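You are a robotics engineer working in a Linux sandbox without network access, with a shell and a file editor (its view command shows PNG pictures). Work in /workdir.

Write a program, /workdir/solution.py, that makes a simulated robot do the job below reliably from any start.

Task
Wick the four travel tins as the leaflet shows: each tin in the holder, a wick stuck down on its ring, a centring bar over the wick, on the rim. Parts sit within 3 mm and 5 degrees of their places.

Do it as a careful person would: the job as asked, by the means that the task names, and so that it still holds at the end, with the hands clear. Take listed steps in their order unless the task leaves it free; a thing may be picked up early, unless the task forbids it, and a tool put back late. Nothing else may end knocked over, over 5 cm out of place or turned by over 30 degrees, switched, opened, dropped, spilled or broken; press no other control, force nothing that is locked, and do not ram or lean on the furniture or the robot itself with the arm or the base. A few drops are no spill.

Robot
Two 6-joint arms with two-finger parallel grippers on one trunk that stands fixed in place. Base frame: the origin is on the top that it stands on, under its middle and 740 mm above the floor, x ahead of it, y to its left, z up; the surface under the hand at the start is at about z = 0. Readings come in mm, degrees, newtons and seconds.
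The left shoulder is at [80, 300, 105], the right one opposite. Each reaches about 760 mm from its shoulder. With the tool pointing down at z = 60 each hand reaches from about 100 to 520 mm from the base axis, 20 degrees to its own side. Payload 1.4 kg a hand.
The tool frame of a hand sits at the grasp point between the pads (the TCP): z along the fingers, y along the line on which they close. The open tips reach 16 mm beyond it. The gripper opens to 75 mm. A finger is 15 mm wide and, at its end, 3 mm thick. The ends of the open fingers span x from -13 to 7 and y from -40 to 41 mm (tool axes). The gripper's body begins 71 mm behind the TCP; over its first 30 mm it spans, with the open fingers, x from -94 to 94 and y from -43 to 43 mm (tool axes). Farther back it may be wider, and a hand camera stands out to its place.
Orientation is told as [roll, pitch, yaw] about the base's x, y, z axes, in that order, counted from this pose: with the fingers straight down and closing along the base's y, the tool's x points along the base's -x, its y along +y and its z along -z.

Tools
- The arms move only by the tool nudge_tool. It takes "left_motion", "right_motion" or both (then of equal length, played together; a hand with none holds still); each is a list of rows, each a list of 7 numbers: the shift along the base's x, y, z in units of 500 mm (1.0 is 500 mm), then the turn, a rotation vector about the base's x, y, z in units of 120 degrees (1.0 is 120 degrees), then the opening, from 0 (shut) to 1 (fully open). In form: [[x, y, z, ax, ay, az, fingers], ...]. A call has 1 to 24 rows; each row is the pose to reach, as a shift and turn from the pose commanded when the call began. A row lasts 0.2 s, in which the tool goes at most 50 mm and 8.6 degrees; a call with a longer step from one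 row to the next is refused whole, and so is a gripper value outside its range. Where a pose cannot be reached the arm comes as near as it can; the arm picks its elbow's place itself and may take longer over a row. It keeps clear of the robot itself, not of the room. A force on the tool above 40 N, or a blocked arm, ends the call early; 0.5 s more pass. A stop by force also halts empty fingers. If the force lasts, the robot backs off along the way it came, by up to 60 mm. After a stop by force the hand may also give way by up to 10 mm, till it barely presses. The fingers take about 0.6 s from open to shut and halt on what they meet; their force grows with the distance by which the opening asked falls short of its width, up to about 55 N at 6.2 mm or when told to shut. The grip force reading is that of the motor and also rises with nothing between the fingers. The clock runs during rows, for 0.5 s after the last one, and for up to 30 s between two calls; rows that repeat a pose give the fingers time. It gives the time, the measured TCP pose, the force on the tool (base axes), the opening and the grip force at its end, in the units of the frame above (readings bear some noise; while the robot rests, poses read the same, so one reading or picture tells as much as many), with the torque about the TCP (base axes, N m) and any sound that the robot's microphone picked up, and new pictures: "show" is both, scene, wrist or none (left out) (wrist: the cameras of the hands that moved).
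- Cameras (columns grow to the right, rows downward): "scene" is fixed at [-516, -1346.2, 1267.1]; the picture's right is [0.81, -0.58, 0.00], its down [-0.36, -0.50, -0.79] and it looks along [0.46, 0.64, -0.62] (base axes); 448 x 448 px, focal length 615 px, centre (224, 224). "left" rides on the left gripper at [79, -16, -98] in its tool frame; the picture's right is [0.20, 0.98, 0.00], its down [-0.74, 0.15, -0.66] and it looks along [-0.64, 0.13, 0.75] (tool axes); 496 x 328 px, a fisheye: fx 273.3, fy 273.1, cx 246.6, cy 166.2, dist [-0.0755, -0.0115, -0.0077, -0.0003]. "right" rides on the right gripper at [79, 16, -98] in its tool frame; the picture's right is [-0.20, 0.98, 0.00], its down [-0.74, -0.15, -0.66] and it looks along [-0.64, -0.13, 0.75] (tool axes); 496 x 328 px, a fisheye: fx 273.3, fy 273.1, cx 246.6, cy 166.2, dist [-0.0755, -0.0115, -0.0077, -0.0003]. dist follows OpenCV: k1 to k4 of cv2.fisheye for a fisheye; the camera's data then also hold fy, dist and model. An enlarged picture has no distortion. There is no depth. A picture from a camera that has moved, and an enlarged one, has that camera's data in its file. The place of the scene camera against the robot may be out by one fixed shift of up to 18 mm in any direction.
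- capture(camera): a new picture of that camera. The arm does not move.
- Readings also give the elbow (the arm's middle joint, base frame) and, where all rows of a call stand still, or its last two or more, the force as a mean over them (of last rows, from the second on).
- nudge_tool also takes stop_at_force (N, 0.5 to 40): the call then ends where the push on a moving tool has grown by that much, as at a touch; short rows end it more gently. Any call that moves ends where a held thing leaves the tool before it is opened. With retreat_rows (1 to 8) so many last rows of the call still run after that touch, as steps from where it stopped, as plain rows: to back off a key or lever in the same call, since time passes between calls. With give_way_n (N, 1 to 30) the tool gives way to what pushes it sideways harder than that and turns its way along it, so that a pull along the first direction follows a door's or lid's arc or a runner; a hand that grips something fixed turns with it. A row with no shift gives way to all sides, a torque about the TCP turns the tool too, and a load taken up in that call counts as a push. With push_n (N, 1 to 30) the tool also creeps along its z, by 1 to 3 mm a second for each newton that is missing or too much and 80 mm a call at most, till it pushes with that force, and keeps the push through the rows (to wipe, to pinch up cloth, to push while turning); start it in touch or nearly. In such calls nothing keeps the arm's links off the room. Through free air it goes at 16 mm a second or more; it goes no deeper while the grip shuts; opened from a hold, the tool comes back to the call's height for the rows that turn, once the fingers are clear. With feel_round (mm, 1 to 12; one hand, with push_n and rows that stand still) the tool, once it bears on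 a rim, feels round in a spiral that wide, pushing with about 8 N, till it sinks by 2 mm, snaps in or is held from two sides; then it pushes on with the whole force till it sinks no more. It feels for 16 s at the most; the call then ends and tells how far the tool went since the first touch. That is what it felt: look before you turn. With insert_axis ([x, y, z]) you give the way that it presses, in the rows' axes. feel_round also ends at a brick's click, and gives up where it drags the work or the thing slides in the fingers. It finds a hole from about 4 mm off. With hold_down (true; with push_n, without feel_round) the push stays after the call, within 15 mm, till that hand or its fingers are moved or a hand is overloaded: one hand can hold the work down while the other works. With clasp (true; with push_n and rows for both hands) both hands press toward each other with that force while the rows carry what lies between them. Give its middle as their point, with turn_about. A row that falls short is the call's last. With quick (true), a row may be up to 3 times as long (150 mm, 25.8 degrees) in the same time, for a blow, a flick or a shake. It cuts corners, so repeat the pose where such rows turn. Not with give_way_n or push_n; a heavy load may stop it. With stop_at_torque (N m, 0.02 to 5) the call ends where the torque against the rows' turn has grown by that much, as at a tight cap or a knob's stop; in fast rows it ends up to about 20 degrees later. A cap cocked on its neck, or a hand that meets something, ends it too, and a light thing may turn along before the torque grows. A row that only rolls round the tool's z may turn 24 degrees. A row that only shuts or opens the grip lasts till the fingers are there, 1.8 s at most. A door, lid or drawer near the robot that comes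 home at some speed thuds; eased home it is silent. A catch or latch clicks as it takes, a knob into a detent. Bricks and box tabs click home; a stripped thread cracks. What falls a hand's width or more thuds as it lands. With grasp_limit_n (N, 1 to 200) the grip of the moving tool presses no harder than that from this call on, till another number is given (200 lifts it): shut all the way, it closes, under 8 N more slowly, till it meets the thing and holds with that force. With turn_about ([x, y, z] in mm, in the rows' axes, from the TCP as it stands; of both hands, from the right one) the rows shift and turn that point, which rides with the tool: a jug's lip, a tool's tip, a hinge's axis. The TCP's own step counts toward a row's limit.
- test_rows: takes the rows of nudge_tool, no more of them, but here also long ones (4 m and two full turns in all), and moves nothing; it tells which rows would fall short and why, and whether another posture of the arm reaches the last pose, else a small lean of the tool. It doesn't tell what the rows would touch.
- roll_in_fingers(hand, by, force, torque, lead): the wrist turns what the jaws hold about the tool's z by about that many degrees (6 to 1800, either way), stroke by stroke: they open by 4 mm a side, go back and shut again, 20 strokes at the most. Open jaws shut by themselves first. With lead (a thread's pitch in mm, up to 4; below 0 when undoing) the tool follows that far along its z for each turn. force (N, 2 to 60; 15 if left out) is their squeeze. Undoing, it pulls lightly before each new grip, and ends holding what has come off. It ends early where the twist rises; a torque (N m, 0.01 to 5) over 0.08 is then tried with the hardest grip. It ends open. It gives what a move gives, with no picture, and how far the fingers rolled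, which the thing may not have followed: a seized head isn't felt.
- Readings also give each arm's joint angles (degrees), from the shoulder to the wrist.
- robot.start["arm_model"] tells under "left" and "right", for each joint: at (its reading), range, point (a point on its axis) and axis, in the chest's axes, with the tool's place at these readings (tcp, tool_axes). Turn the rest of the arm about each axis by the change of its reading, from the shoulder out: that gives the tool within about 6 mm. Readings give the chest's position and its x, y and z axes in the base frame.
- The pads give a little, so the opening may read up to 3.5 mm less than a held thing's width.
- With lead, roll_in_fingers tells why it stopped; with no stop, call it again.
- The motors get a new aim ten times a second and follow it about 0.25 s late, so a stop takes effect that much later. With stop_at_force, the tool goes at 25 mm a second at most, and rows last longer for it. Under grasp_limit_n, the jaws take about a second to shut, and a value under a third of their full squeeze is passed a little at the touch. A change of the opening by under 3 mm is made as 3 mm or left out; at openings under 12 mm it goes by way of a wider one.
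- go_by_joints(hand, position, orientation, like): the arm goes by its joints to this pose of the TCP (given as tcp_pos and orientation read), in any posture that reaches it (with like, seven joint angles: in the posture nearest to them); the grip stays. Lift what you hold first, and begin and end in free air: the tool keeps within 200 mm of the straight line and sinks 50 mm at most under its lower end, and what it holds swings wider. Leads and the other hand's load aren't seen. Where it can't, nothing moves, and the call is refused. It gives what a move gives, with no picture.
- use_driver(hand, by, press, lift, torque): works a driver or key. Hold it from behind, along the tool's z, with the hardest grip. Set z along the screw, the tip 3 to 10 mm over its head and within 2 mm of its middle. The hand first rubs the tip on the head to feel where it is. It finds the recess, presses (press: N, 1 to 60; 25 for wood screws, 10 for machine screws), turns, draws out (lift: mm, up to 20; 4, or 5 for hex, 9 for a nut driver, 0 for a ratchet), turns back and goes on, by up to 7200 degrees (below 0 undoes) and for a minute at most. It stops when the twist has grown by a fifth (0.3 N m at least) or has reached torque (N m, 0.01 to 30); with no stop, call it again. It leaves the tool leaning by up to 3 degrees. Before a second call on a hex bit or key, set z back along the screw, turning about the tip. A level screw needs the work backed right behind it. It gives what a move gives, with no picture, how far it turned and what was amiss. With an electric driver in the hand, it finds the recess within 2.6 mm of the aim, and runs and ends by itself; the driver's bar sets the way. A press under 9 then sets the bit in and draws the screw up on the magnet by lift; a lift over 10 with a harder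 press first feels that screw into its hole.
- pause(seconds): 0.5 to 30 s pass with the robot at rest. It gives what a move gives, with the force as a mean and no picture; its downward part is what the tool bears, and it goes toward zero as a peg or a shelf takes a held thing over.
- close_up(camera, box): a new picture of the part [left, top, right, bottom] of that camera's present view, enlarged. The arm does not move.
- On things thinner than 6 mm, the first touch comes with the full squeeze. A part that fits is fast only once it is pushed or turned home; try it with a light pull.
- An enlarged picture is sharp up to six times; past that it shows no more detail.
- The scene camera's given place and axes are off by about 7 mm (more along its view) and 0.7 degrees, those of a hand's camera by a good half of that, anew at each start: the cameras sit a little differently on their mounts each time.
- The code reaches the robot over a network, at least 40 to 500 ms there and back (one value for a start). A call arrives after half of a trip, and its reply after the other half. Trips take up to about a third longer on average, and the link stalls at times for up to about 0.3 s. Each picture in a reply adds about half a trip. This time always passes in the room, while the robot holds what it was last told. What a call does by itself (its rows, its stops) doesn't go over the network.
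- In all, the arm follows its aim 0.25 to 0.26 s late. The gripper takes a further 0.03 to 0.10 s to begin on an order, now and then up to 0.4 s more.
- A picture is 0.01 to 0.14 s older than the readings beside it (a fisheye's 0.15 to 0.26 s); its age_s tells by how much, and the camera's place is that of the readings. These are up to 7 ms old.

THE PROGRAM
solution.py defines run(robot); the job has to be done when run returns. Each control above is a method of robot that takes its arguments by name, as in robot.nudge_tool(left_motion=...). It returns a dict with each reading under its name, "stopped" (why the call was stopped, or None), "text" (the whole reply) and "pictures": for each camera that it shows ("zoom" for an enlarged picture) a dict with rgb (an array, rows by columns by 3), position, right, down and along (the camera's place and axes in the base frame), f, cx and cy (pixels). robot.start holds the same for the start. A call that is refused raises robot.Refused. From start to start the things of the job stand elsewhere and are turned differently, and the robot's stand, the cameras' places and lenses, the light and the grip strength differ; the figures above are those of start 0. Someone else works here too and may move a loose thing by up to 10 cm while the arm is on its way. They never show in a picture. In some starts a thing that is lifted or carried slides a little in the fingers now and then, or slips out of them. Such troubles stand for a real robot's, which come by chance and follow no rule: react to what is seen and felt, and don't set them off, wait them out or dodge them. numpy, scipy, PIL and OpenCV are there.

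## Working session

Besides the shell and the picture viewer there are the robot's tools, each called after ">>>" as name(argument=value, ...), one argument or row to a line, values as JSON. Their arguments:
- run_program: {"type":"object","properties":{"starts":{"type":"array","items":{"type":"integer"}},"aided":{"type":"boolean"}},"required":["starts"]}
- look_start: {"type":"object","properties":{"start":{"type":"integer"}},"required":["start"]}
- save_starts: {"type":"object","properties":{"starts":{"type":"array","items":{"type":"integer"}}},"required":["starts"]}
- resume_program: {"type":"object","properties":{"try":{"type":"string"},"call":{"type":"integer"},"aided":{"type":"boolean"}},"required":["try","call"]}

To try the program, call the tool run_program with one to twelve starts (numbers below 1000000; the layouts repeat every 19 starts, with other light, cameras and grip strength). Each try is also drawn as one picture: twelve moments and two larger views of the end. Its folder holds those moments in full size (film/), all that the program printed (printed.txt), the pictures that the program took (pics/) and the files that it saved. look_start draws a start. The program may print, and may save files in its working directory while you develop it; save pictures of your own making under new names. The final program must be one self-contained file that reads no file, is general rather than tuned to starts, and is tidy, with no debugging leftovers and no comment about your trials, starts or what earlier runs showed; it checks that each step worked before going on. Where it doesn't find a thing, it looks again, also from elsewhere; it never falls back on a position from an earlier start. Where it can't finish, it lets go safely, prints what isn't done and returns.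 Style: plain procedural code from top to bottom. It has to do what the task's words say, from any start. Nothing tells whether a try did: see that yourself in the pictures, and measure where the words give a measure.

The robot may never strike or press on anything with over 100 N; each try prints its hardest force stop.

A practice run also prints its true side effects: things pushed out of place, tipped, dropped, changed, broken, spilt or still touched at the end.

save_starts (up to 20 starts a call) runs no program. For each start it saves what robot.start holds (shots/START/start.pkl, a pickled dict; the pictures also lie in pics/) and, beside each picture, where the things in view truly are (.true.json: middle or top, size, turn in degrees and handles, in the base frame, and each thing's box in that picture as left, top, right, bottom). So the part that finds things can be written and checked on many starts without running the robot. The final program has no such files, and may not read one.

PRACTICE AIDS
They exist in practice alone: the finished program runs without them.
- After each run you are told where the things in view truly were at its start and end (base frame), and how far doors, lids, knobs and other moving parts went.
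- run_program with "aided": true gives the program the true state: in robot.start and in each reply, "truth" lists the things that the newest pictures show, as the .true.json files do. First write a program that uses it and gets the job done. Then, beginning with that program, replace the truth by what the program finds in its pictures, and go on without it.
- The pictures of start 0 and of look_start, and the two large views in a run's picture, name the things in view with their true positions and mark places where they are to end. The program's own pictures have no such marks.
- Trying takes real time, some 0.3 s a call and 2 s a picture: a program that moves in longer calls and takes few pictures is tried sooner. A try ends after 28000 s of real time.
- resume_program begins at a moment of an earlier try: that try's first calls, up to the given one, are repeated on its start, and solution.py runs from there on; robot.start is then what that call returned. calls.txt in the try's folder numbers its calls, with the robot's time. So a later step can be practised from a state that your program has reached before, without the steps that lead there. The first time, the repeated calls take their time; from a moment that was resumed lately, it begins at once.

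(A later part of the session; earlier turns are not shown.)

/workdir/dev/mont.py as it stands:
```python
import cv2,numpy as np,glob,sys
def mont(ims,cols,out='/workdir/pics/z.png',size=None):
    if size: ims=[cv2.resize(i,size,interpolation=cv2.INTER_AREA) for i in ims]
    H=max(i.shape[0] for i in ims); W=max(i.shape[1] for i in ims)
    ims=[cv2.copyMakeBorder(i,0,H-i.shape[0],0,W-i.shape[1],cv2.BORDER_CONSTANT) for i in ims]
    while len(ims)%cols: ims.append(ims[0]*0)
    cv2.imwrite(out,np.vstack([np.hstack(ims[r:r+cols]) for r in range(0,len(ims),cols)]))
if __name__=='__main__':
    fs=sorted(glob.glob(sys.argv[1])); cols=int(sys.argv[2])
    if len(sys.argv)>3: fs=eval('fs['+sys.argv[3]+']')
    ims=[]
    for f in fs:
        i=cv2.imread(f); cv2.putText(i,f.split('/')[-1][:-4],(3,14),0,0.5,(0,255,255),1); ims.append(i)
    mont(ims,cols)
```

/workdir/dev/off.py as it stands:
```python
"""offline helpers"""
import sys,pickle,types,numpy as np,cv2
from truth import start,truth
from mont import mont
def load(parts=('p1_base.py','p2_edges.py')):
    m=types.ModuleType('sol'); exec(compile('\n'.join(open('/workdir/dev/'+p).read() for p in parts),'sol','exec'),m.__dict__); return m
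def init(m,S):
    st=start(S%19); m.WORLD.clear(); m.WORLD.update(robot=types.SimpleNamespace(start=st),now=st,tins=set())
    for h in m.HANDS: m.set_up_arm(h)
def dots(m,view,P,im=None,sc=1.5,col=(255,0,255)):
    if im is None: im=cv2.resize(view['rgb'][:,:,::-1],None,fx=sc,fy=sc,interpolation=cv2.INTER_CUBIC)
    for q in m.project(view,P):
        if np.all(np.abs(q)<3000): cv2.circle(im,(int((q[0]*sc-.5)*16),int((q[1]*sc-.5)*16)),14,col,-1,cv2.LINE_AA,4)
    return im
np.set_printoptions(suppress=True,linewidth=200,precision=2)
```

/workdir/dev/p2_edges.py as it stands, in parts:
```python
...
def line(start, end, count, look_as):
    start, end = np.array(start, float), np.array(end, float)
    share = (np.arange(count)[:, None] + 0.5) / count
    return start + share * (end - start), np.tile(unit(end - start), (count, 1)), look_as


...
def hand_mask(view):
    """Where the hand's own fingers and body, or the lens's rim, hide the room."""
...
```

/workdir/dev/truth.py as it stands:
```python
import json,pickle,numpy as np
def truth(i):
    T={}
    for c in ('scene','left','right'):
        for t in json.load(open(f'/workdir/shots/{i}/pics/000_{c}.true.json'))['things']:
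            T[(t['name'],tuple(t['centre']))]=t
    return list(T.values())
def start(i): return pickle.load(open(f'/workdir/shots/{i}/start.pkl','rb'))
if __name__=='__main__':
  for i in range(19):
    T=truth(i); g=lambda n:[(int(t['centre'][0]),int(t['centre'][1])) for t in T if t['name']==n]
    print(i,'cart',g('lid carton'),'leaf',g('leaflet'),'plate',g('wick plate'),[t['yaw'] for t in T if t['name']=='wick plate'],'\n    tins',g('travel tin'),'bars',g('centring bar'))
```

>>> run_program(
  starts=[1,8,10,12,13,15,17,6],
)

```text
start 1: the program ran to its end; ended at 62 s after 60 calls; force stops 0; side effects: none; picture: runs/012_start1/film.png
truly, at the start (base frame, mm): travel tin middle [203.0, -156.0, 19.0], turned -9.0 degrees; tabbed wick middle [472.0, 15.0, 51.0], turned 82.0 degrees; centring bar middle [419.0, -464.0, 11.0], turned -137.0 degrees; travel tin middle [443.0, 111.0, 19.0], turned -106.0 degrees; tabbed wick middle [465.0, -32.0, 51.0], turned 82.0 degrees; centring bar middle [446.0, -230.0, 11.0], turned -168.0 degrees; travel tin middle [218.0, 61.0, 19.0], turned -129.0 degrees; tabbed wick middle [457.0, -80.0, 51.0], turned 82.0 degrees; centring bar middle [217.0, -370.0, 11.0], turned -27.0 degrees; travel tin middle [402.0, 245.0, 19.0], turned -31.0 degrees; tabbed wick middle [450.0, -127.0, 51.0], turned 82.0 degrees; centring bar middle [360.0, -341.0, 11.0], turned -31.0 degrees; wick plate middle [456.0, -55.0, 3.0], turned -98.0 degrees; wick spool middle [630.0, 425.0, 40.0], turned 90.0 degrees; leaflet middle [619.0, -75.0, 133.0], turned -90.0 degrees; lid carton middle [630.0, -555.0, 40.0], turned -97.0 degrees
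truly, at the end (base frame, mm): travel tin middle [203.0, -156.0, 19.0], turned -9.0 degrees; tabbed wick middle [472.0, 15.0, 51.0], turned 82.0 degrees; centring bar middle [419.0, -464.0, 11.0], turned -137.0 degrees; travel tin middle [443.0, 111.0, 19.0], turned -106.0 degrees; tabbed wick middle [465.0, -32.0, 51.0], turned 82.0 degrees; centring bar middle [446.0, -230.0, 11.0], turned -168.0 degrees; travel tin middle [218.0, 61.0, 19.0], turned -129.0 degrees; tabbed wick middle [457.0, -80.0, 51.0], turned 82.0 degrees; centring bar middle [217.0, -370.0, 11.0], turned -27.0 degrees; travel tin middle [402.0, 245.0, 19.0], turned -31.0 degrees; tabbed wick middle [450.0, -127.0, 51.0], turned 82.0 degrees; centring bar middle [360.0, -341.0, 11.0], turned -31.0 degrees
left (330, 35, 210, 0, 18) [ 6.15  2.01 -0.17  0.05 -0.06  0.03] [10.03]
22  t 25.4 true [336.7 112.7 209.8] F [1.2, -1.3, 1.2] op 75.0 0.2  []
left (330, -65, 210, 0, 18) [-4.12  0.36  2.11  0.07  0.07  0.33] [10.03]
30  t 31.4 true [195.5 599.4 212.1] F [0.5, 1.4, 1.4] op 75.0 0.0  []
right (330, 10, 210, 0, 18) [-0.59 -1.03 -4.23  0.27  0.12 -0.11] [10.01]
53  t 56.8 true [ 384.6 -243.7  205.8] F [-1.3, -1.0, -2.6] op 75.0 0.1  []
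right (330, -15, 210, 0, 18) [-3.28  0.37  6.04 -0.18 -0.3   0.07] [10.01]
55  t 58.2 true [ 375.7 -385.   216. ] F [-1.5, 0.9, -1.8] op 75.0 0.0  []
right (330, -40, 210, 0, 18) [ 0.06  5.3  -0.47  0.09  0.13  0.  ] [10.01]
57  t 59.6 true [ 313.1 -506.8  209.5] F [-0.2, -0.7, 0.5] op 75.0 0.1  []
right (330, -65, 210, 0, 18) [ 2.3   1.42 -5.32  0.29  0.25  0.07] [10.01]
59  t 61.1 true [ 202.  -597.7  204.7] F [-1.5, 2.1, -1.3] op 75.0 0.2  []

start 8: the program ran to its end; ended at 73 s after 60 calls; force stops 0; side effects: none; picture: runs/012_start8/film.png
truly, at the start (base frame, mm): travel tin middle [137.0, -59.0, 19.0], turned 167.0 degrees; tabbed wick middle [463.0, -143.0, 51.0], turned 91.0 degrees; centring bar middle [445.0, -412.0, 11.0], turned -18.0 degrees; travel tin middle [378.0, 87.0, 19.0], turned 75.0 degrees; tabbed wick middle [463.0, -191.0, 51.0], turned 91.0 degrees; centring bar middle [399.0, -277.0, 11.0], turned 92.0 degrees; travel tin middle [507.0, 210.0, 19.0], turned 62.0 degrees; tabbed wick middle [464.0, -239.0, 51.0], turned 91.0 degrees; centring bar middle [283.0, -423.0, 11.0], turned -137.0 degrees; travel tin middle [233.0, 81.0, 19.0], turned 86.0 degrees; tabbed wick middle [465.0, -287.0, 51.0], turned 91.0 degrees; centring bar middle [184.0, -526.0, 11.0], turned 78.0 degrees; wick plate middle [459.0, -215.0, 3.0], turned -89.0 degrees; wick spool middle [630.0, 325.0, 40.0], turned 90.0 degrees; leaflet middle [612.0, -156.0, 133.0], turned -90.0 degrees; lid carton middle [630.0, -655.0, 40.0], turned -97.0 degrees
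truly, at the end (base frame, mm): travel tin middle [137.0, -59.0, 19.0], turned 167.0 degrees; tabbed wick middle [463.0, -143.0, 51.0], turned 91.0 degrees; centring bar middle [445.0, -412.0, 11.0], turned -18.0 degrees; travel tin middle [378.0, 87.0, 19.0], turned 75.0 degrees; tabbed wick middle [463.0, -191.0, 51.0], turned 91.0 degrees; centring bar middle [399.0, -277.0, 11.0], turned 92.0 degrees; travel tin middle [507.0, 210.0, 19.0], turned 62.0 degrees; tabbed wick middle [464.0, -239.0, 51.0], turned 91.0 degrees; centring bar middle [283.0, -423.0, 11.0], turned -137.0 degrees; travel tin middle [233.0, 81.0, 19.0], turned 86.0 degrees; tabbed wick middle [465.0, -287.0, 51.0], turned 91.0 degrees; centring bar middle [184.0, -526.0, 11.0], turned 78.0 degrees; mould tube middle [340.0, 810.0, 45.0], turned 90.0 degrees; mould tube middle [340.0, 880.0, 45.0], turned 90.0 degrees; mould tube middle [408.0, 845.0, 45.0], turned 90.0 degrees; wick plate middle [459.0, -215.0, 3.0], turned -89.0 degrees

start 10: the program ran to its end; ended at 63 s after 60 calls; force stops 0; side effects: none; picture: runs/012_start10/film.png
truly, at the start (base frame, mm): travel tin middle [143.0, 488.0, 19.0], turned -33.0 degrees; tabbed wick middle [371.0, 129.0, 51.0], turned 93.0 degrees; centring bar middle [111.0, 111.0, 11.0], turned -103.0 degrees; travel tin middle [3.0, 136.0, 19.0], turned -116.0 degrees; tabbed wick middle [374.0, 81.0, 51.0], turned 93.0 degrees; centring bar middle [344.0, -223.0, 11.0], turned -55.0 degrees; travel tin middle [345.0, 293.0, 19.0], turned -56.0 degrees; tabbed wick middle [376.0, 33.0, 51.0], turned 93.0 degrees; centring bar middle [295.0, 165.0, 11.0], turned 98.0 degrees; travel tin middle [288.0, 498.0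, 19.0], turned 168.0 degrees; tabbed wick middle [379.0, -15.0, 51.0], turned 93.0 degrees; centring bar middle [356.0, -131.0, 11.0], turned -39.0 degrees; lid carton middle [530.0, -355.0, 40.0], turned -97.0 degrees; leaflet middle [519.0, 125.0, 133.0], turned -90.0 degrees; wick plate middle [370.0, 57.0, 3.0], turned -87.0 degrees; wick spool middle [530.0, 625.0, 40.0], turned 90.0 degrees
truly, at the end (base frame, mm): travel tin middle [143.0, 488.0, 19.0], turned -33.0 degrees; tabbed wick middle [371.0, 129.0, 51.0], turned 93.0 degrees; centring bar middle [111.0, 111.0, 11.0], turned -103.0 degrees; travel tin middle [3.0, 136.0, 19.0], turned -116.0 degrees; tabbed wick middle [374.0, 81.0, 51.0], turned 93.0 degrees; centring bar middle [344.0, -223.0, 11.0], turned -55.0 degrees; travel tin middle [345.0, 293.0, 19.0], turned -56.0 degrees; tabbed wick middle [376.0, 33.0, 51.0], turned 93.0 degrees; centring bar middle [295.0, 165.0, 11.0], turned 98.0 degrees; travel tin middle [288.0, 498.0, 19.0], turned 168.0 degrees; tabbed wick middle [379.0, -15.0, 51.0], turned 93.0 degrees; centring bar middle [356.0, -131.0, 11.0], turned -39.0 degrees; wick spool middle [530.0, 625.0, 40.0], turned 90.0 degrees; lid carton middle [530.0, -355.0, 40.0], turned -97.0 degrees
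truly, parts that move: kettle switch turns from 0 (shut) to 14 (open) degrees: 0 at the start, 0 to 0 on the way, 0 at the end

start 12: the program ran to its end; ended at 76 s after 60 calls; force stops 0; side effects: none; picture: runs/012_start12/film.png
truly, at the start (base frame, mm): travel tin middle [165.0, -90.0, 19.0], turned 109.0 degrees; tabbed wick middle [447.0, -181.0, 51.0], turned 81.0 degrees; centring bar middle [244.0, -482.0, 11.0], turned -27.0 degrees; travel tin middle [277.0, 123.0, 19.0], turned -67.0 degrees; tabbed wick middle [440.0, -229.0, 51.0], turned 81.0 degrees; centring bar middle [331.0, -552.0, 11.0], turned -102.0 degrees; travel tin middle [427.0, 67.0, 19.0], turned -178.0 degrees; tabbed wick middle [432.0, -276.0, 51.0], turned 81.0 degrees; centring bar middle [213.0, -211.0, 11.0], turned 164.0 degrees; travel tin middle [288.0, 242.0, 19.0], turned 150.0 degrees; tabbed wick middle [425.0, -323.0, 51.0], turned 81.0 degrees; centring bar middle [557.0, -468.0, 11.0], turned 148.0 degrees; wick spool middle [630.0, 325.0, 40.0], turned 90.0 degrees; wick plate middle [431.0, -251.0, 3.0], turned -99.0 degrees; lid carton middle [630.0, -655.0, 40.0], turned -97.0 degrees; leaflet middle [618.0, -194.0, 133.0], turned -90.0 degrees
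truly, at the end (base frame, mm): travel tin middle [165.0, -90.0, 19.0], turned 109.0 degrees; tabbed wick middle [447.0, -181.0, 51.0], turned 81.0 degrees; centring bar middle [244.0, -482.0, 11.0], turned -27.0 degrees; tabbed wick middle [440.0, -229.0, 51.0], turned 81.0 degrees; centring bar middle [331.0, -552.0, 11.0], turned -102.0 degrees; travel tin middle [427.0, 67.0, 19.0], turned -178.0 degrees; tabbed wick middle [432.0, -276.0, 51.0], turned 81.0 degrees; centring bar middle [213.0, -211.0, 11.0], turned 164.0 degrees; travel tin middle [288.0, 242.0, 19.0], turned 150.0 degrees; tabbed wick middle [425.0, -323.0, 51.0], turned 81.0 degrees; centring bar middle [557.0, -468.0, 11.0], turned 148.0 degrees; mould tube middle [340.0, 810.0, 45.0], turned 90.0 degrees; mould tube middle [340.0, 880.0, 45.0], turned 90.0 degrees; wick plate middle [431.0, -251.0, 3.0], turned -99.0 degrees; mould tube middle [408.0, 845.0, 45.0], turned 90.0 degrees

start 13: the program ran to its end; ended at 74 s after 60 calls; force stops 0; side effects: none; picture: runs/012_start13/film.png
truly, at the start (base frame, mm): travel tin middle [180.0, -175.0, 19.0], turned -79.0 degrees; tabbed wick middle [465.0, -254.0, 51.0], turned 87.0 degrees; centring bar middle [467.0, -485.0, 11.0], turned 86.0 degrees; travel tin middle [202.0, -76.0, 19.0], turned -31.0 degrees; tabbed wick middle [462.0, -302.0, 51.0], turned 87.0 degrees; centring bar middle [311.0, -577.0, 11.0], turned -144.0 degrees; travel tin middle [224.0, 132.0, 19.0], turned 78.0 degrees; tabbed wick middle [460.0, -350.0, 51.0], turned 87.0 degrees; centring bar middle [113.0, -445.0, 11.0], turned 52.0 degrees; travel tin middle [434.0, 95.0, 19.0], turned 131.0 degrees; tabbed wick middle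 [457.0, -398.0, 51.0], turned 87.0 degrees; centring bar middle [240.0, -691.0, 11.0], turned 55.0 degrees; wick plate middle [456.0, -326.0, 3.0], turned -93.0 degrees; leaflet middle [616.0, -291.0, 133.0], turned -89.0 degrees; wick spool middle [630.0, 225.0, 40.0], turned 90.0 degrees; mould tube middle [340.0, 710.0, 45.0], turned 90.0 degrees
truly, at the end (base frame, mm): travel tin middle [180.0, -175.0, 19.0], turned -79.0 degrees; tabbed wick middle [465.0, -254.0, 51.0], turned 87.0 degrees; centring bar middle [467.0, -485.0, 11.0], turned 86.0 degrees; travel tin middle [202.0, -76.0, 19.0], turned -31.0 degrees; tabbed wick middle [462.0, -302.0, 51.0], turned 87.0 degrees; centring bar middle [311.0, -577.0, 11.0], turned -144.0 degrees; travel tin middle [224.0, 132.0, 19.0], turned 78.0 degrees; tabbed wick middle [460.0, -350.0, 51.0], turned 87.0 degrees; centring bar middle [113.0, -445.0, 11.0], turned 52.0 degrees; travel tin middle [434.0, 95.0, 19.0], turned 131.0 degrees; tabbed wick middle [457.0, -398.0, 51.0], turned 87.0 degrees; centring bar middle [240.0, -691.0, 11.0], turned 55.0 degrees; mould tube middle [340.0, 710.0, 45.0], turned 90.0 degrees; mould tube middle [340.0, 780.0, 45.0], turned 90.0 degrees; mould tube middle [408.0, 745.0, 45.0], turned 90.0 degrees; wick plate middle [456.0, -326.0, 3.0], turned -93.0 degrees

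start 15: the program ran to its end; ended at 71 s after 60 calls; force stops 0; side effects: none; picture: runs/012_start15/film.png
truly, at the start (base frame, mm): travel tin middle [179.0, 20.0, 19.0], turned -140.0 degrees; tabbed wick middle [467.0, -52.0, 51.0], turned 91.0 degrees; centring bar middle [404.0, -396.0, 11.0], turned 30.0 degrees; travel tin middle [289.0, 97.0, 19.0], turned -139.0 degrees; tabbed wick middle [468.0, -100.0, 51.0], turned 91.0 degrees; centring bar middle [173.0, -269.0, 11.0], turned -158.0 degrees; travel tin middle [311.0, 247.0, 19.0], turned -83.0 degrees; tabbed wick middle [469.0, -148.0, 51.0], turned 91.0 degrees; centring bar middle [515.0, -536.0, 11.0], turned -87.0 degrees; travel tin middle [450.0, 47.0, 19.0], turned -124.0 degrees; tabbed wick middle [470.0, -196.0, 51.0], turned 91.0 degrees; centring bar middle [361.0, -476.0, 11.0], turned -143.0 degrees; wick plate middle [464.0, -124.0, 3.0], turned -89.0 degrees; leaflet middle [615.0, -183.0, 133.0], turned -91.0 degrees; wick spool middle [630.0, 325.0, 40.0], turned 90.0 degrees; lid carton middle [630.0, -655.0, 40.0], turned -97.0 degrees
truly, at the end (base frame, mm): travel tin middle [179.0, 20.0, 19.0], turned -140.0 degrees; tabbed wick middle [467.0, -52.0, 51.0], turned 91.0 degrees; centring bar middle [404.0, -396.0, 11.0], turned 30.0 degrees; travel tin middle [289.0, 97.0, 19.0], turned -139.0 degrees; tabbed wick middle [468.0, -100.0, 51.0], turned 91.0 degrees; centring bar middle [173.0, -269.0, 11.0], turned -158.0 degrees; travel tin middle [311.0, 247.0, 19.0], turned -83.0 degrees; tabbed wick middle [469.0, -148.0, 51.0], turned 91.0 degrees; centring bar middle [515.0, -536.0, 11.0], turned -87.0 degrees; travel tin middle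 [450.0, 47.0, 19.0], turned -124.0 degrees; tabbed wick middle [470.0, -196.0, 51.0], turned 91.0 degrees; centring bar middle [361.0, -476.0, 11.0], turned -143.0 degrees; mould tube middle [340.0, 810.0, 45.0], turned 90.0 degrees; mould tube middle [408.0, 845.0, 45.0], turned 90.0 degrees; mould tube middle [340.0, 880.0, 45.0], turned 90.0 degrees

start 17: the program ran to its end; ended at 92 s after 60 calls; force stops 0; side effects: none; picture: runs/012_start17/film.png
truly, at the start (base frame, mm): travel tin middle [293.0, 99.0, 19.0], turned -134.0 degrees; tabbed wick middle [438.0, -40.0, 51.0], turned 94.0 degrees; centring bar middle [377.0, -505.0, 11.0], turned 102.0 degrees; travel tin middle [211.0, 222.0, 19.0], turned 94.0 degrees; tabbed wick middle [441.0, -88.0, 51.0], turned 94.0 degrees; centring bar middle [442.0, -580.0, 11.0], turned 80.0 degrees; travel tin middle [185.0, -76.0, 19.0], turned 68.0 degrees; tabbed wick middle [445.0, -136.0, 51.0], turned 94.0 degrees; centring bar middle [612.0, -412.0, 11.0], turned 135.0 degrees; travel tin middle [409.0, 134.0, 19.0], turned 12.0 degrees; tabbed wick middle [449.0, -184.0, 51.0], turned 94.0 degrees; centring bar middle [383.0, -378.0, 11.0], turned 48.0 degrees; wick plate middle [438.0, -113.0, 3.0], turned -86.0 degrees; wick spool middle [630.0, 325.0, 40.0], turned 90.0 degrees; leaflet middle [602.0, -147.0, 133.0], turned -91.0 degrees; lid carton middle [630.0, -655.0, 40.0], turned -97.0 degrees
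truly, at the end (base frame, mm): travel tin middle [293.0, 99.0, 19.0], turned -134.0 degrees; tabbed wick middle [438.0, -40.0, 51.0], turned 94.0 degrees; centring bar middle [377.0, -505.0, 11.0], turned 102.0 degrees; travel tin middle [211.0, 222.0, 19.0], turned 94.0 degrees; centring bar middle [442.0, -580.0, 11.0], turned 80.0 degrees; travel tin middle [185.0, -76.0, 19.0], turned 68.0 degrees; centring bar middle [612.0, -412.0, 11.0], turned 135.0 degrees; tabbed wick middle [449.0, -184.0, 51.0], turned 94.0 degrees; centring bar middle [383.0, -378.0, 11.0], turned 48.0 degrees; mould tube middle [340.0, 810.0, 45.0], turned 90.0 degrees; mould tube middle [340.0, 880.0, 45.0], turned 90.0 degrees; mould tube middle [408.0, 845.0, 45.0], turned 90.0 degrees

start 6: the program ran to its end; ended at 71 s after 60 calls; force stops 0; side effects: none; picture: runs/012_start6/film.png
truly, at the start (base frame, mm): travel tin middle [336.0, 178.0, 19.0], turned -39.0 degrees; tabbed wick middle [470.0, -112.0, 51.0], turned 83.0 degrees; centring bar middle [352.0, -635.0, 11.0], turned 111.0 degrees; travel tin middle [557.0, 160.0, 19.0], turned 62.0 degrees; tabbed wick middle [464.0, -160.0, 51.0], turned 83.0 degrees; centring bar middle [251.0, -643.0, 11.0], turned -173.0 degrees; travel tin middle [452.0, 1.0, 19.0], turned -73.0 degrees; tabbed wick middle [459.0, -208.0, 51.0], turned 83.0 degrees; centring bar middle [337.0, -465.0, 11.0], turned 140.0 degrees; travel tin middle [204.0, -19.0, 19.0], turned 85.0 degrees; tabbed wick middle [453.0, -255.0, 51.0], turned 83.0 degrees; centring bar middle [508.0, -525.0, 11.0], turned 12.0 degrees; wick plate middle [457.0, -183.0, 3.0], turned -97.0 degrees; leaflet middle [619.0,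 -175.0, 133.0], turned -90.0 degrees; wick spool middle [630.0, 325.0, 40.0], turned 90.0 degrees; lid carton middle [630.0, -655.0, 40.0], turned -97.0 degrees
truly, at the end (base frame, mm): travel tin middle [336.0, 178.0, 19.0], turned -39.0 degrees; tabbed wick middle [470.0, -112.0, 51.0], turned 83.0 degrees; centring bar middle [352.0, -635.0, 11.0], turned 111.0 degrees; travel tin middle [557.0, 160.0, 19.0], turned 62.0 degrees; tabbed wick middle [464.0, -160.0, 51.0], turned 83.0 degrees; centring bar middle [251.0, -643.0, 11.0], turned -173.0 degrees; travel tin middle [452.0, 1.0, 19.0], turned -73.0 degrees; tabbed wick middle [459.0, -208.0, 51.0], turned 83.0 degrees; centring bar middle [337.0, -465.0, 11.0], turned 140.0 degrees; travel tin middle [204.0, -19.0, 19.0], turned 85.0 degrees; tabbed wick middle [453.0, -255.0, 51.0], turned 83.0 degrees; centring bar middle [508.0, -525.0, 11.0], turned 12.0 degrees; mould tube middle [340.0, 810.0, 45.0], turned 90.0 degrees; mould tube middle [340.0, 880.0, 45.0], turned 90.0 degrees; mould tube middle [408.0, 845.0, 45.0], turned 90.0 degrees
```

```bash
cd /workdir; cat runs/012_start*/printed.txt | cut -c1-250 | head -20; python3 dev/mont.py 'runs/012_start8/pics/*right.png' 4 '-12:'
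```

```text
left (330, 35, 210, 0, 18) [ 6.15  2.01 -0.17  0.05 -0.06  0.03] [10.03]
22  t 25.4 true [336.7 112.7 209.8] F [1.2, -1.3, 1.2] op 75.0 0.2  []
left (330, -65, 210, 0, 18) [-4.12  0.36  2.11  0.07  0.07  0.33] [10.03]
30  t 31.4 true [195.5 599.4 212.1] F [0.5, 1.4, 1.4] op 75.0 0.0  []
right (330, 10, 210, 0, 18) [-0.59 -1.03 -4.23  0.27  0.12 -0.11] [10.01]
53  t 56.8 true [ 384.6 -243.7  205.8] F [-1.3, -1.0, -2.6] op 75.0 0.1  []
right (330, -15, 210, 0, 18) [-3.28  0.37  6.04 -0.18 -0.3   0.07] [10.01]
55  t 58.2 true [ 375.7 -385.   216. ] F [-1.5, 0.9, -1.8] op 75.0 0.0  []
right (330, -40, 210, 0, 18) [ 0.06  5.3  -0.47  0.09  0.13  0.  ] [10.01]
57  t 59.6 true [ 313.1 -506.8  209.5] F [-0.2, -0.7, 0.5] op 75.0 0.1  []
right (330, -65, 210, 0, 18) [ 2.3   1.42 -5.32  0.29  0.25  0.07] [10.01]
59  t 61.1 true [ 202.  -597.7  204.7] F [-1.5, 2.1, -1.3] op 75.0 0.2  []
```

View /workdir/pics/z.png

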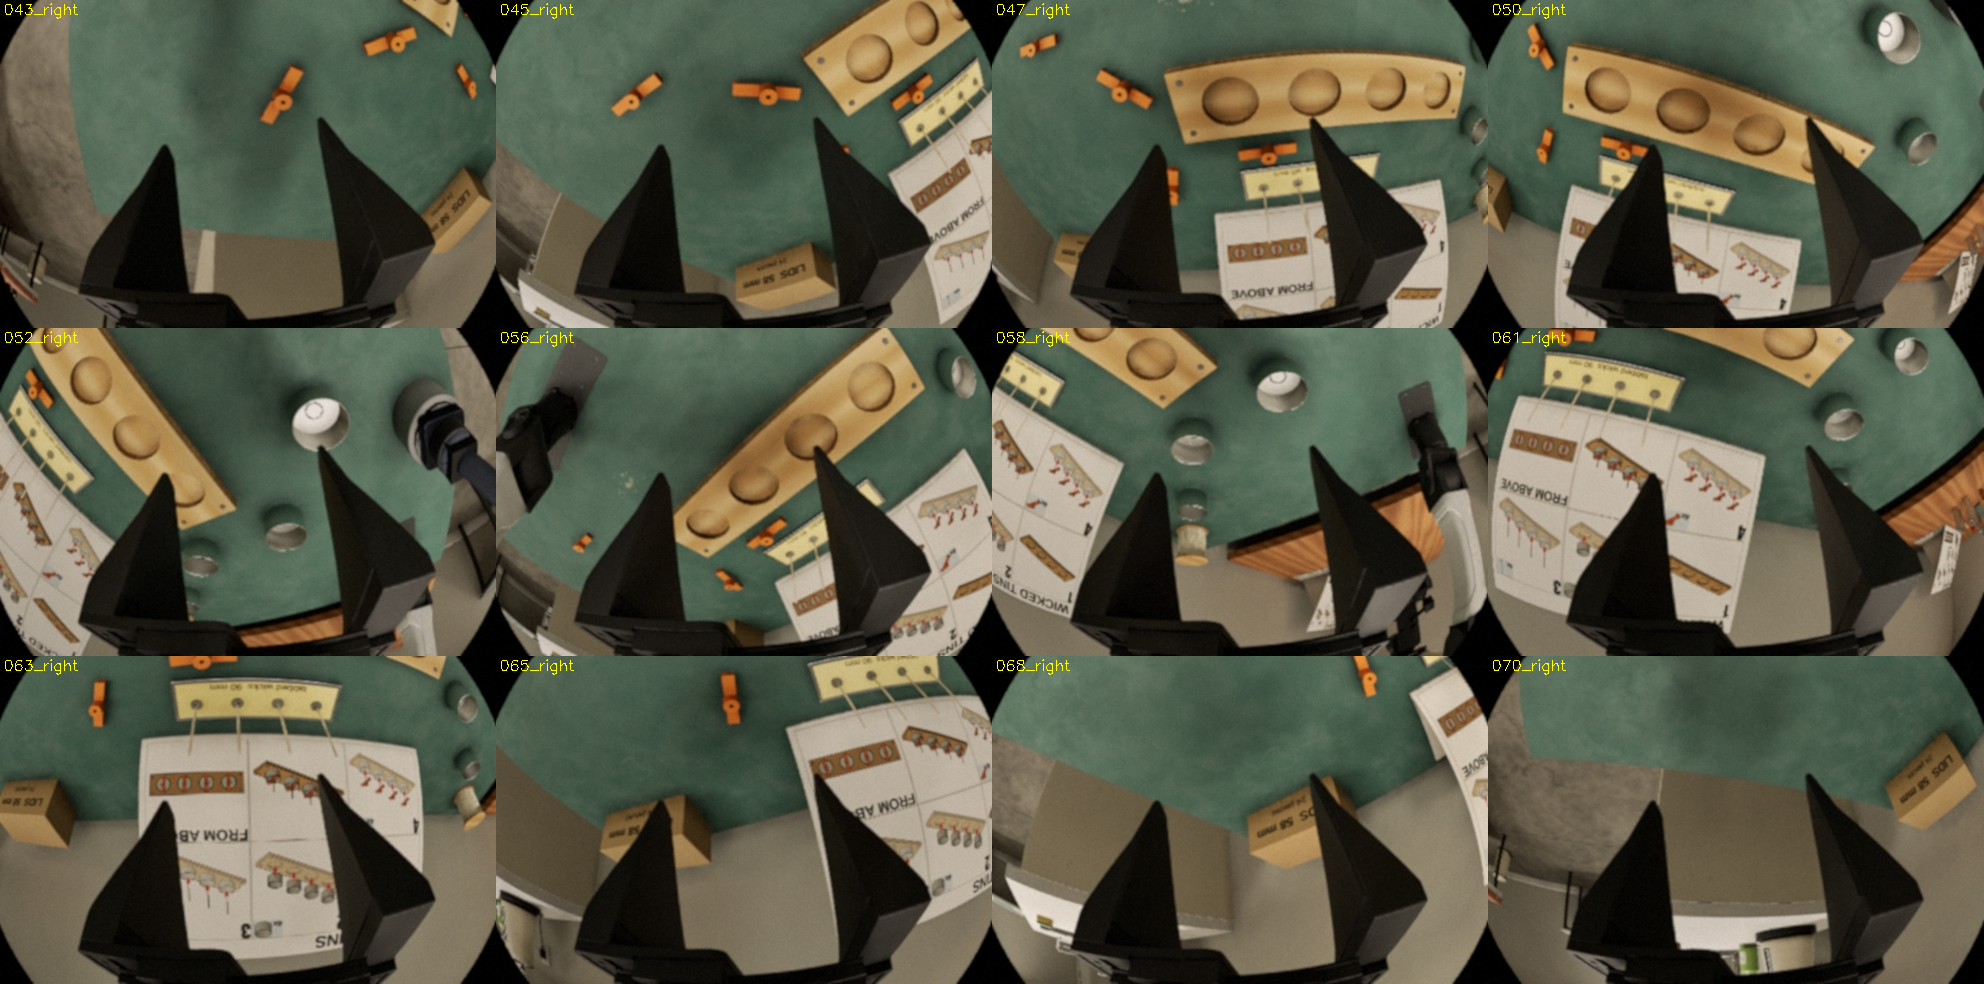

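```bash
cd /workdir/dev; python3 - <<'EOF'
from off import *
m=load()
for S in (1,10,4):
    L=pickle.load(open(f'../runs/006_start{S}/log.pkl','rb'))
    prev=None; out=[]
    for tag,r,ex in L:
        if 'left_tcp_pos' not in r: continue
        if prev is not None and isinstance(ex,tuple):
            h,dp,rv=ex; got=np.array(r[h+'_tcp_pos'])-prev[h+'_tcp_pos']
            out.append((h,np.r_[dp,got-dp,r[h+'_wrist_force']]))
        prev=r
    for hh in ('right','left'):
        O=np.array([o for h,o in out if h==hh]); big=np.linalg.norm(O[:,:3],axis=1)>15
        print(S,hh,'big',O[big,3:6].std(0),'small',O[~big,3:6].std(0),'F',O[:,6:].std(0))
    if S==1:
        for h,o in out[2:22]: print(h,o)
for S in (1,8,10,12,13,15,17,6):
    L=pickle.load(open(f'../runs/012_start{S}/log.pkl','rb'))['log']; prev=None;O={'left':[],'right':[]}
    for n,a,r in L:
        if n!='nudge_tool': continue
        h='left' if 'left_motion' in a else 'right'
        if prev: O[h].append(np.r_[np.array(r[h+'_tcp_pos'])-prev[h+'_tcp_pos']-np.array(a[h+'_motion'][-1][:3])*500,r[h+'_wrist_force']])
        prev=r
    print(S,[np.std(O[h],0).round(1) for h in O])
EOF
```

```text
1 right big [1.44 1.86 1.52] small [0.75 0.63 0.74] F [0.95 0.94 0.89]
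1 left big [1.44 1.37 1.71] small [0.81 0.64 0.68] F [0.92 1.14 0.8 ]
right [ 0.4  -0.29 -1.35 -0.7   0.29  1.25  0.5   0.5   0.6 ]
right [-79.57 120.52  21.15  -0.73   0.18  -0.85  -0.2   -2.4   -1.3 ]
right [ 0.73 -0.18  0.85 -0.23 -0.22 -0.65  0.1   0.3   0.  ]
right [ 35.9  -51.33 -25.86  -0.1   -0.57   1.06   0.7    1.    -0.4 ]
right [ 0.1   0.57 -1.06  0.7   0.53 -0.14  0.4   0.4   0.2 ]
right [ 29.04 -26.2    0.43  -0.84  -0.7   -0.03   0.4    0.5    0.2 ]
right [ 0.84  0.7   0.03 -0.34  0.7  -0.13 -1.   -1.2  -1.2 ]
right [ 53.84 -56.59  -2.46   0.26  -0.01  -0.04   0.3    0.4    0.1 ]
right [-0.26  0.01  0.04  0.76 -0.51  0.16 -0.6   0.2   0.  ]
right [ 2.   0.   0.  -0.6 -0.4 -0.2 -1.8  0.  -1. ]
right [-4.   0.   0.   0.8 -0.7 -1.6  1.   1.6  0.4]
right [ 2.   2.   0.   0.   0.6  1.3 -1.7 -0.6 -0.8]
right [ 0.  -4.   0.   0.   0.7 -1.   1.6  1.1  0.5]
right [-118.84  -34.38   10.08   -2.36   -1.02    0.72    0.8     1.6     1.7 ]
right [ 2.36  1.02 -0.72  0.04 -0.52 -0.38  0.2   0.3  -1.1 ]
right [ -4.23 -44.11   2.23   3.13   2.01   0.77   1.1   -0.4    1.3 ]
right [-3.13 -2.01 -0.77 -0.37  0.21 -0.53  1.2   0.1   1.2 ]
right [ 15.31 184.15  -8.79  -2.91   1.55   1.09  -0.2   -0.9   -1.1 ]
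right [ 2.91 -1.55 -1.09  1.29 -0.65  0.29  0.2   0.6   1.  ]
right [  79.85 -102.99   22.75    0.55   -3.21   -1.55   -2.1    -1.     -2.  ]
10 right big [1.24 1.63 1.02] small [0.72 0.54 0.71] F [0.85 1.38 0.86]
10 left big [1.24 1.88 1.63] small [0.62 0.79 0.7 ] F [0.87 0.94 0.72]
4 right big [1.   1.13 0.93] small [0.68 0.59 0.53] F [0.98 0.73 0.77]
4 left big [1.13 1.3  1.07] small [0.62 0.67 0.79] F [1.1  1.32 1.02]
1 [array([2.7, 1.4, 0.9, 0.9, 0.9, 0.9]), array([1.7, 1.9, 2.4, 1. , 1. , 1.3])]
8 [array([1. , 1. , 0.7, 1. , 0.9, 0.8]), array([0.7, 0.9, 0.5, 0.7, 1. , 1.1])]
10 [array([1.3, 1.7, 1.5, 0.9, 0.9, 1. ]), array([1.4, 1.6, 1.3, 0.9, 1.1, 0.9])]
12 [array([1.1, 0.9, 0.9, 0.8, 0.8, 1.2]), array([1.3, 1. , 1.4, 1. , 1. , 1. ])]
13 [array([1. , 1. , 1.4, 0.6, 0.9, 1. ]), array([1. , 0.9, 1.2, 0.9, 0.7, 1. ])]
15 [array([0.9, 0.7, 0.6, 0.9, 0.9, 0.9]), array([0.7, 0.7, 0.7, 1. , 0.7, 0.9])]
17 [array([1.2, 0.9, 0.9, 1.1, 0.9, 0.7]), array([0.6, 1.1, 0.7, 0.9, 0.8, 0.9])]
6 [array([0.8, 0.8, 0.6, 1. , 0.9, 1.3]), array([0.7, 0.8, 0.6, 0.9, 0.7, 0.9])]
```

```bash
cd /workdir/dev; cat > c1.py <<'EOF'
from off import *
m=load(); ims=[]
for S in (1,8,10,12,13,15,17,6):
    init(m,S)
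    V=pickle.load(open(f'../runs/012_start{S}/log.pkl','rb'))['views']
    for h in m.HANDS:
        P=[];T=[]
        for v in V:
            if v['hand']!=h: continue
            im=cv2.GaussianBlur(v['rgb'].astype(np.float32),(0,0),1)[~m.hand_mask(v)]+3
            g=im[:,1]>1.12*im[:,0]; T.append(np.median(im[g],0)); P.append(im)
        T=np.array(T); t=np.median(T,0); P=np.vstack(P); P=P[P.max(1)>0.7*t[1]]
        L=np.log(P/t); a=L[:,0]-L[:,1]; b=L[:,2]-L[:,1]
        print(S,h,t,T.std(0),np.log(T[:,0]/T[:,1]).std().round(3))
        H=np.histogram2d(b,a,(220,330),[[-1.7,0.5],[-0.4,1.8]])[0]
        im=cv2.applyColorMap(np.clip(np.log1p(H)*30,0,255).astype(np.uint8),cv2.COLORMAP_INFERNO)
        for x in (0,.5,1,1.5): cv2.line(im,(int((x+.4)*150),0),(int((x+.4)*150),220),(90,90,90))
        for y in (0,-.5,-1): cv2.line(im,(0,int((y+1.7)*100)),(330,int((y+1.7)*100)),(90,90,90))
        cv2.putText(im,f'{S}{h}',(3,14),0,.5,(255,255,255)); ims.append(im)
mont(ims,4)
EOF
python3 c1.py
```

```text
1 left [ 77.33 103.13  89.13] [7.48 9.42 8.6 ] 0.01
1 right [43.68 60.85 53.45] [3.97 4.9  4.69] 0.013
8 left [ 78.04 103.71  87.02] [ 7.57 10.32  9.22] 0.025
8 right [77.36 97.68 80.36] [4.9  5.72 5.06] 0.008
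10 left [ 79.59 108.87  90.52] [5.91 7.35 6.61] 0.008
10 right [ 75.85 103.79  86.79] [ 9.03 11.46  9.79] 0.01
12 left [ 75.05 101.76  86.72] [5.04 7.34 6.66] 0.037
12 right [ 94.9  124.03 106.56] [6.76 7.86 7.05] 0.009
13 left [ 84.7  113.6   97.41] [ 8.71 12.69 11.32] 0.027
13 right [ 84.78 114.82  98.11] [5.45 6.65 5.88] 0.009
15 left [59.37 81.62 69.12] [4.85 7.04 6.32] 0.025
15 right [ 79.4  107.01  87.37] [5.43 6.62 5.88] 0.009
17 left [75.3  94.93 74.3 ] [7.53 9.38 7.86] 0.022
17 right [ 80.39 102.18  82.19] [5.25 6.05 5.22] 0.012
6 left [104.83 131.06 105.88] [10.85 13.57 11.4 ] 0.02
6 right [111.41 134.04 109.21] [5.03 6.09 5.09] 0.009
```

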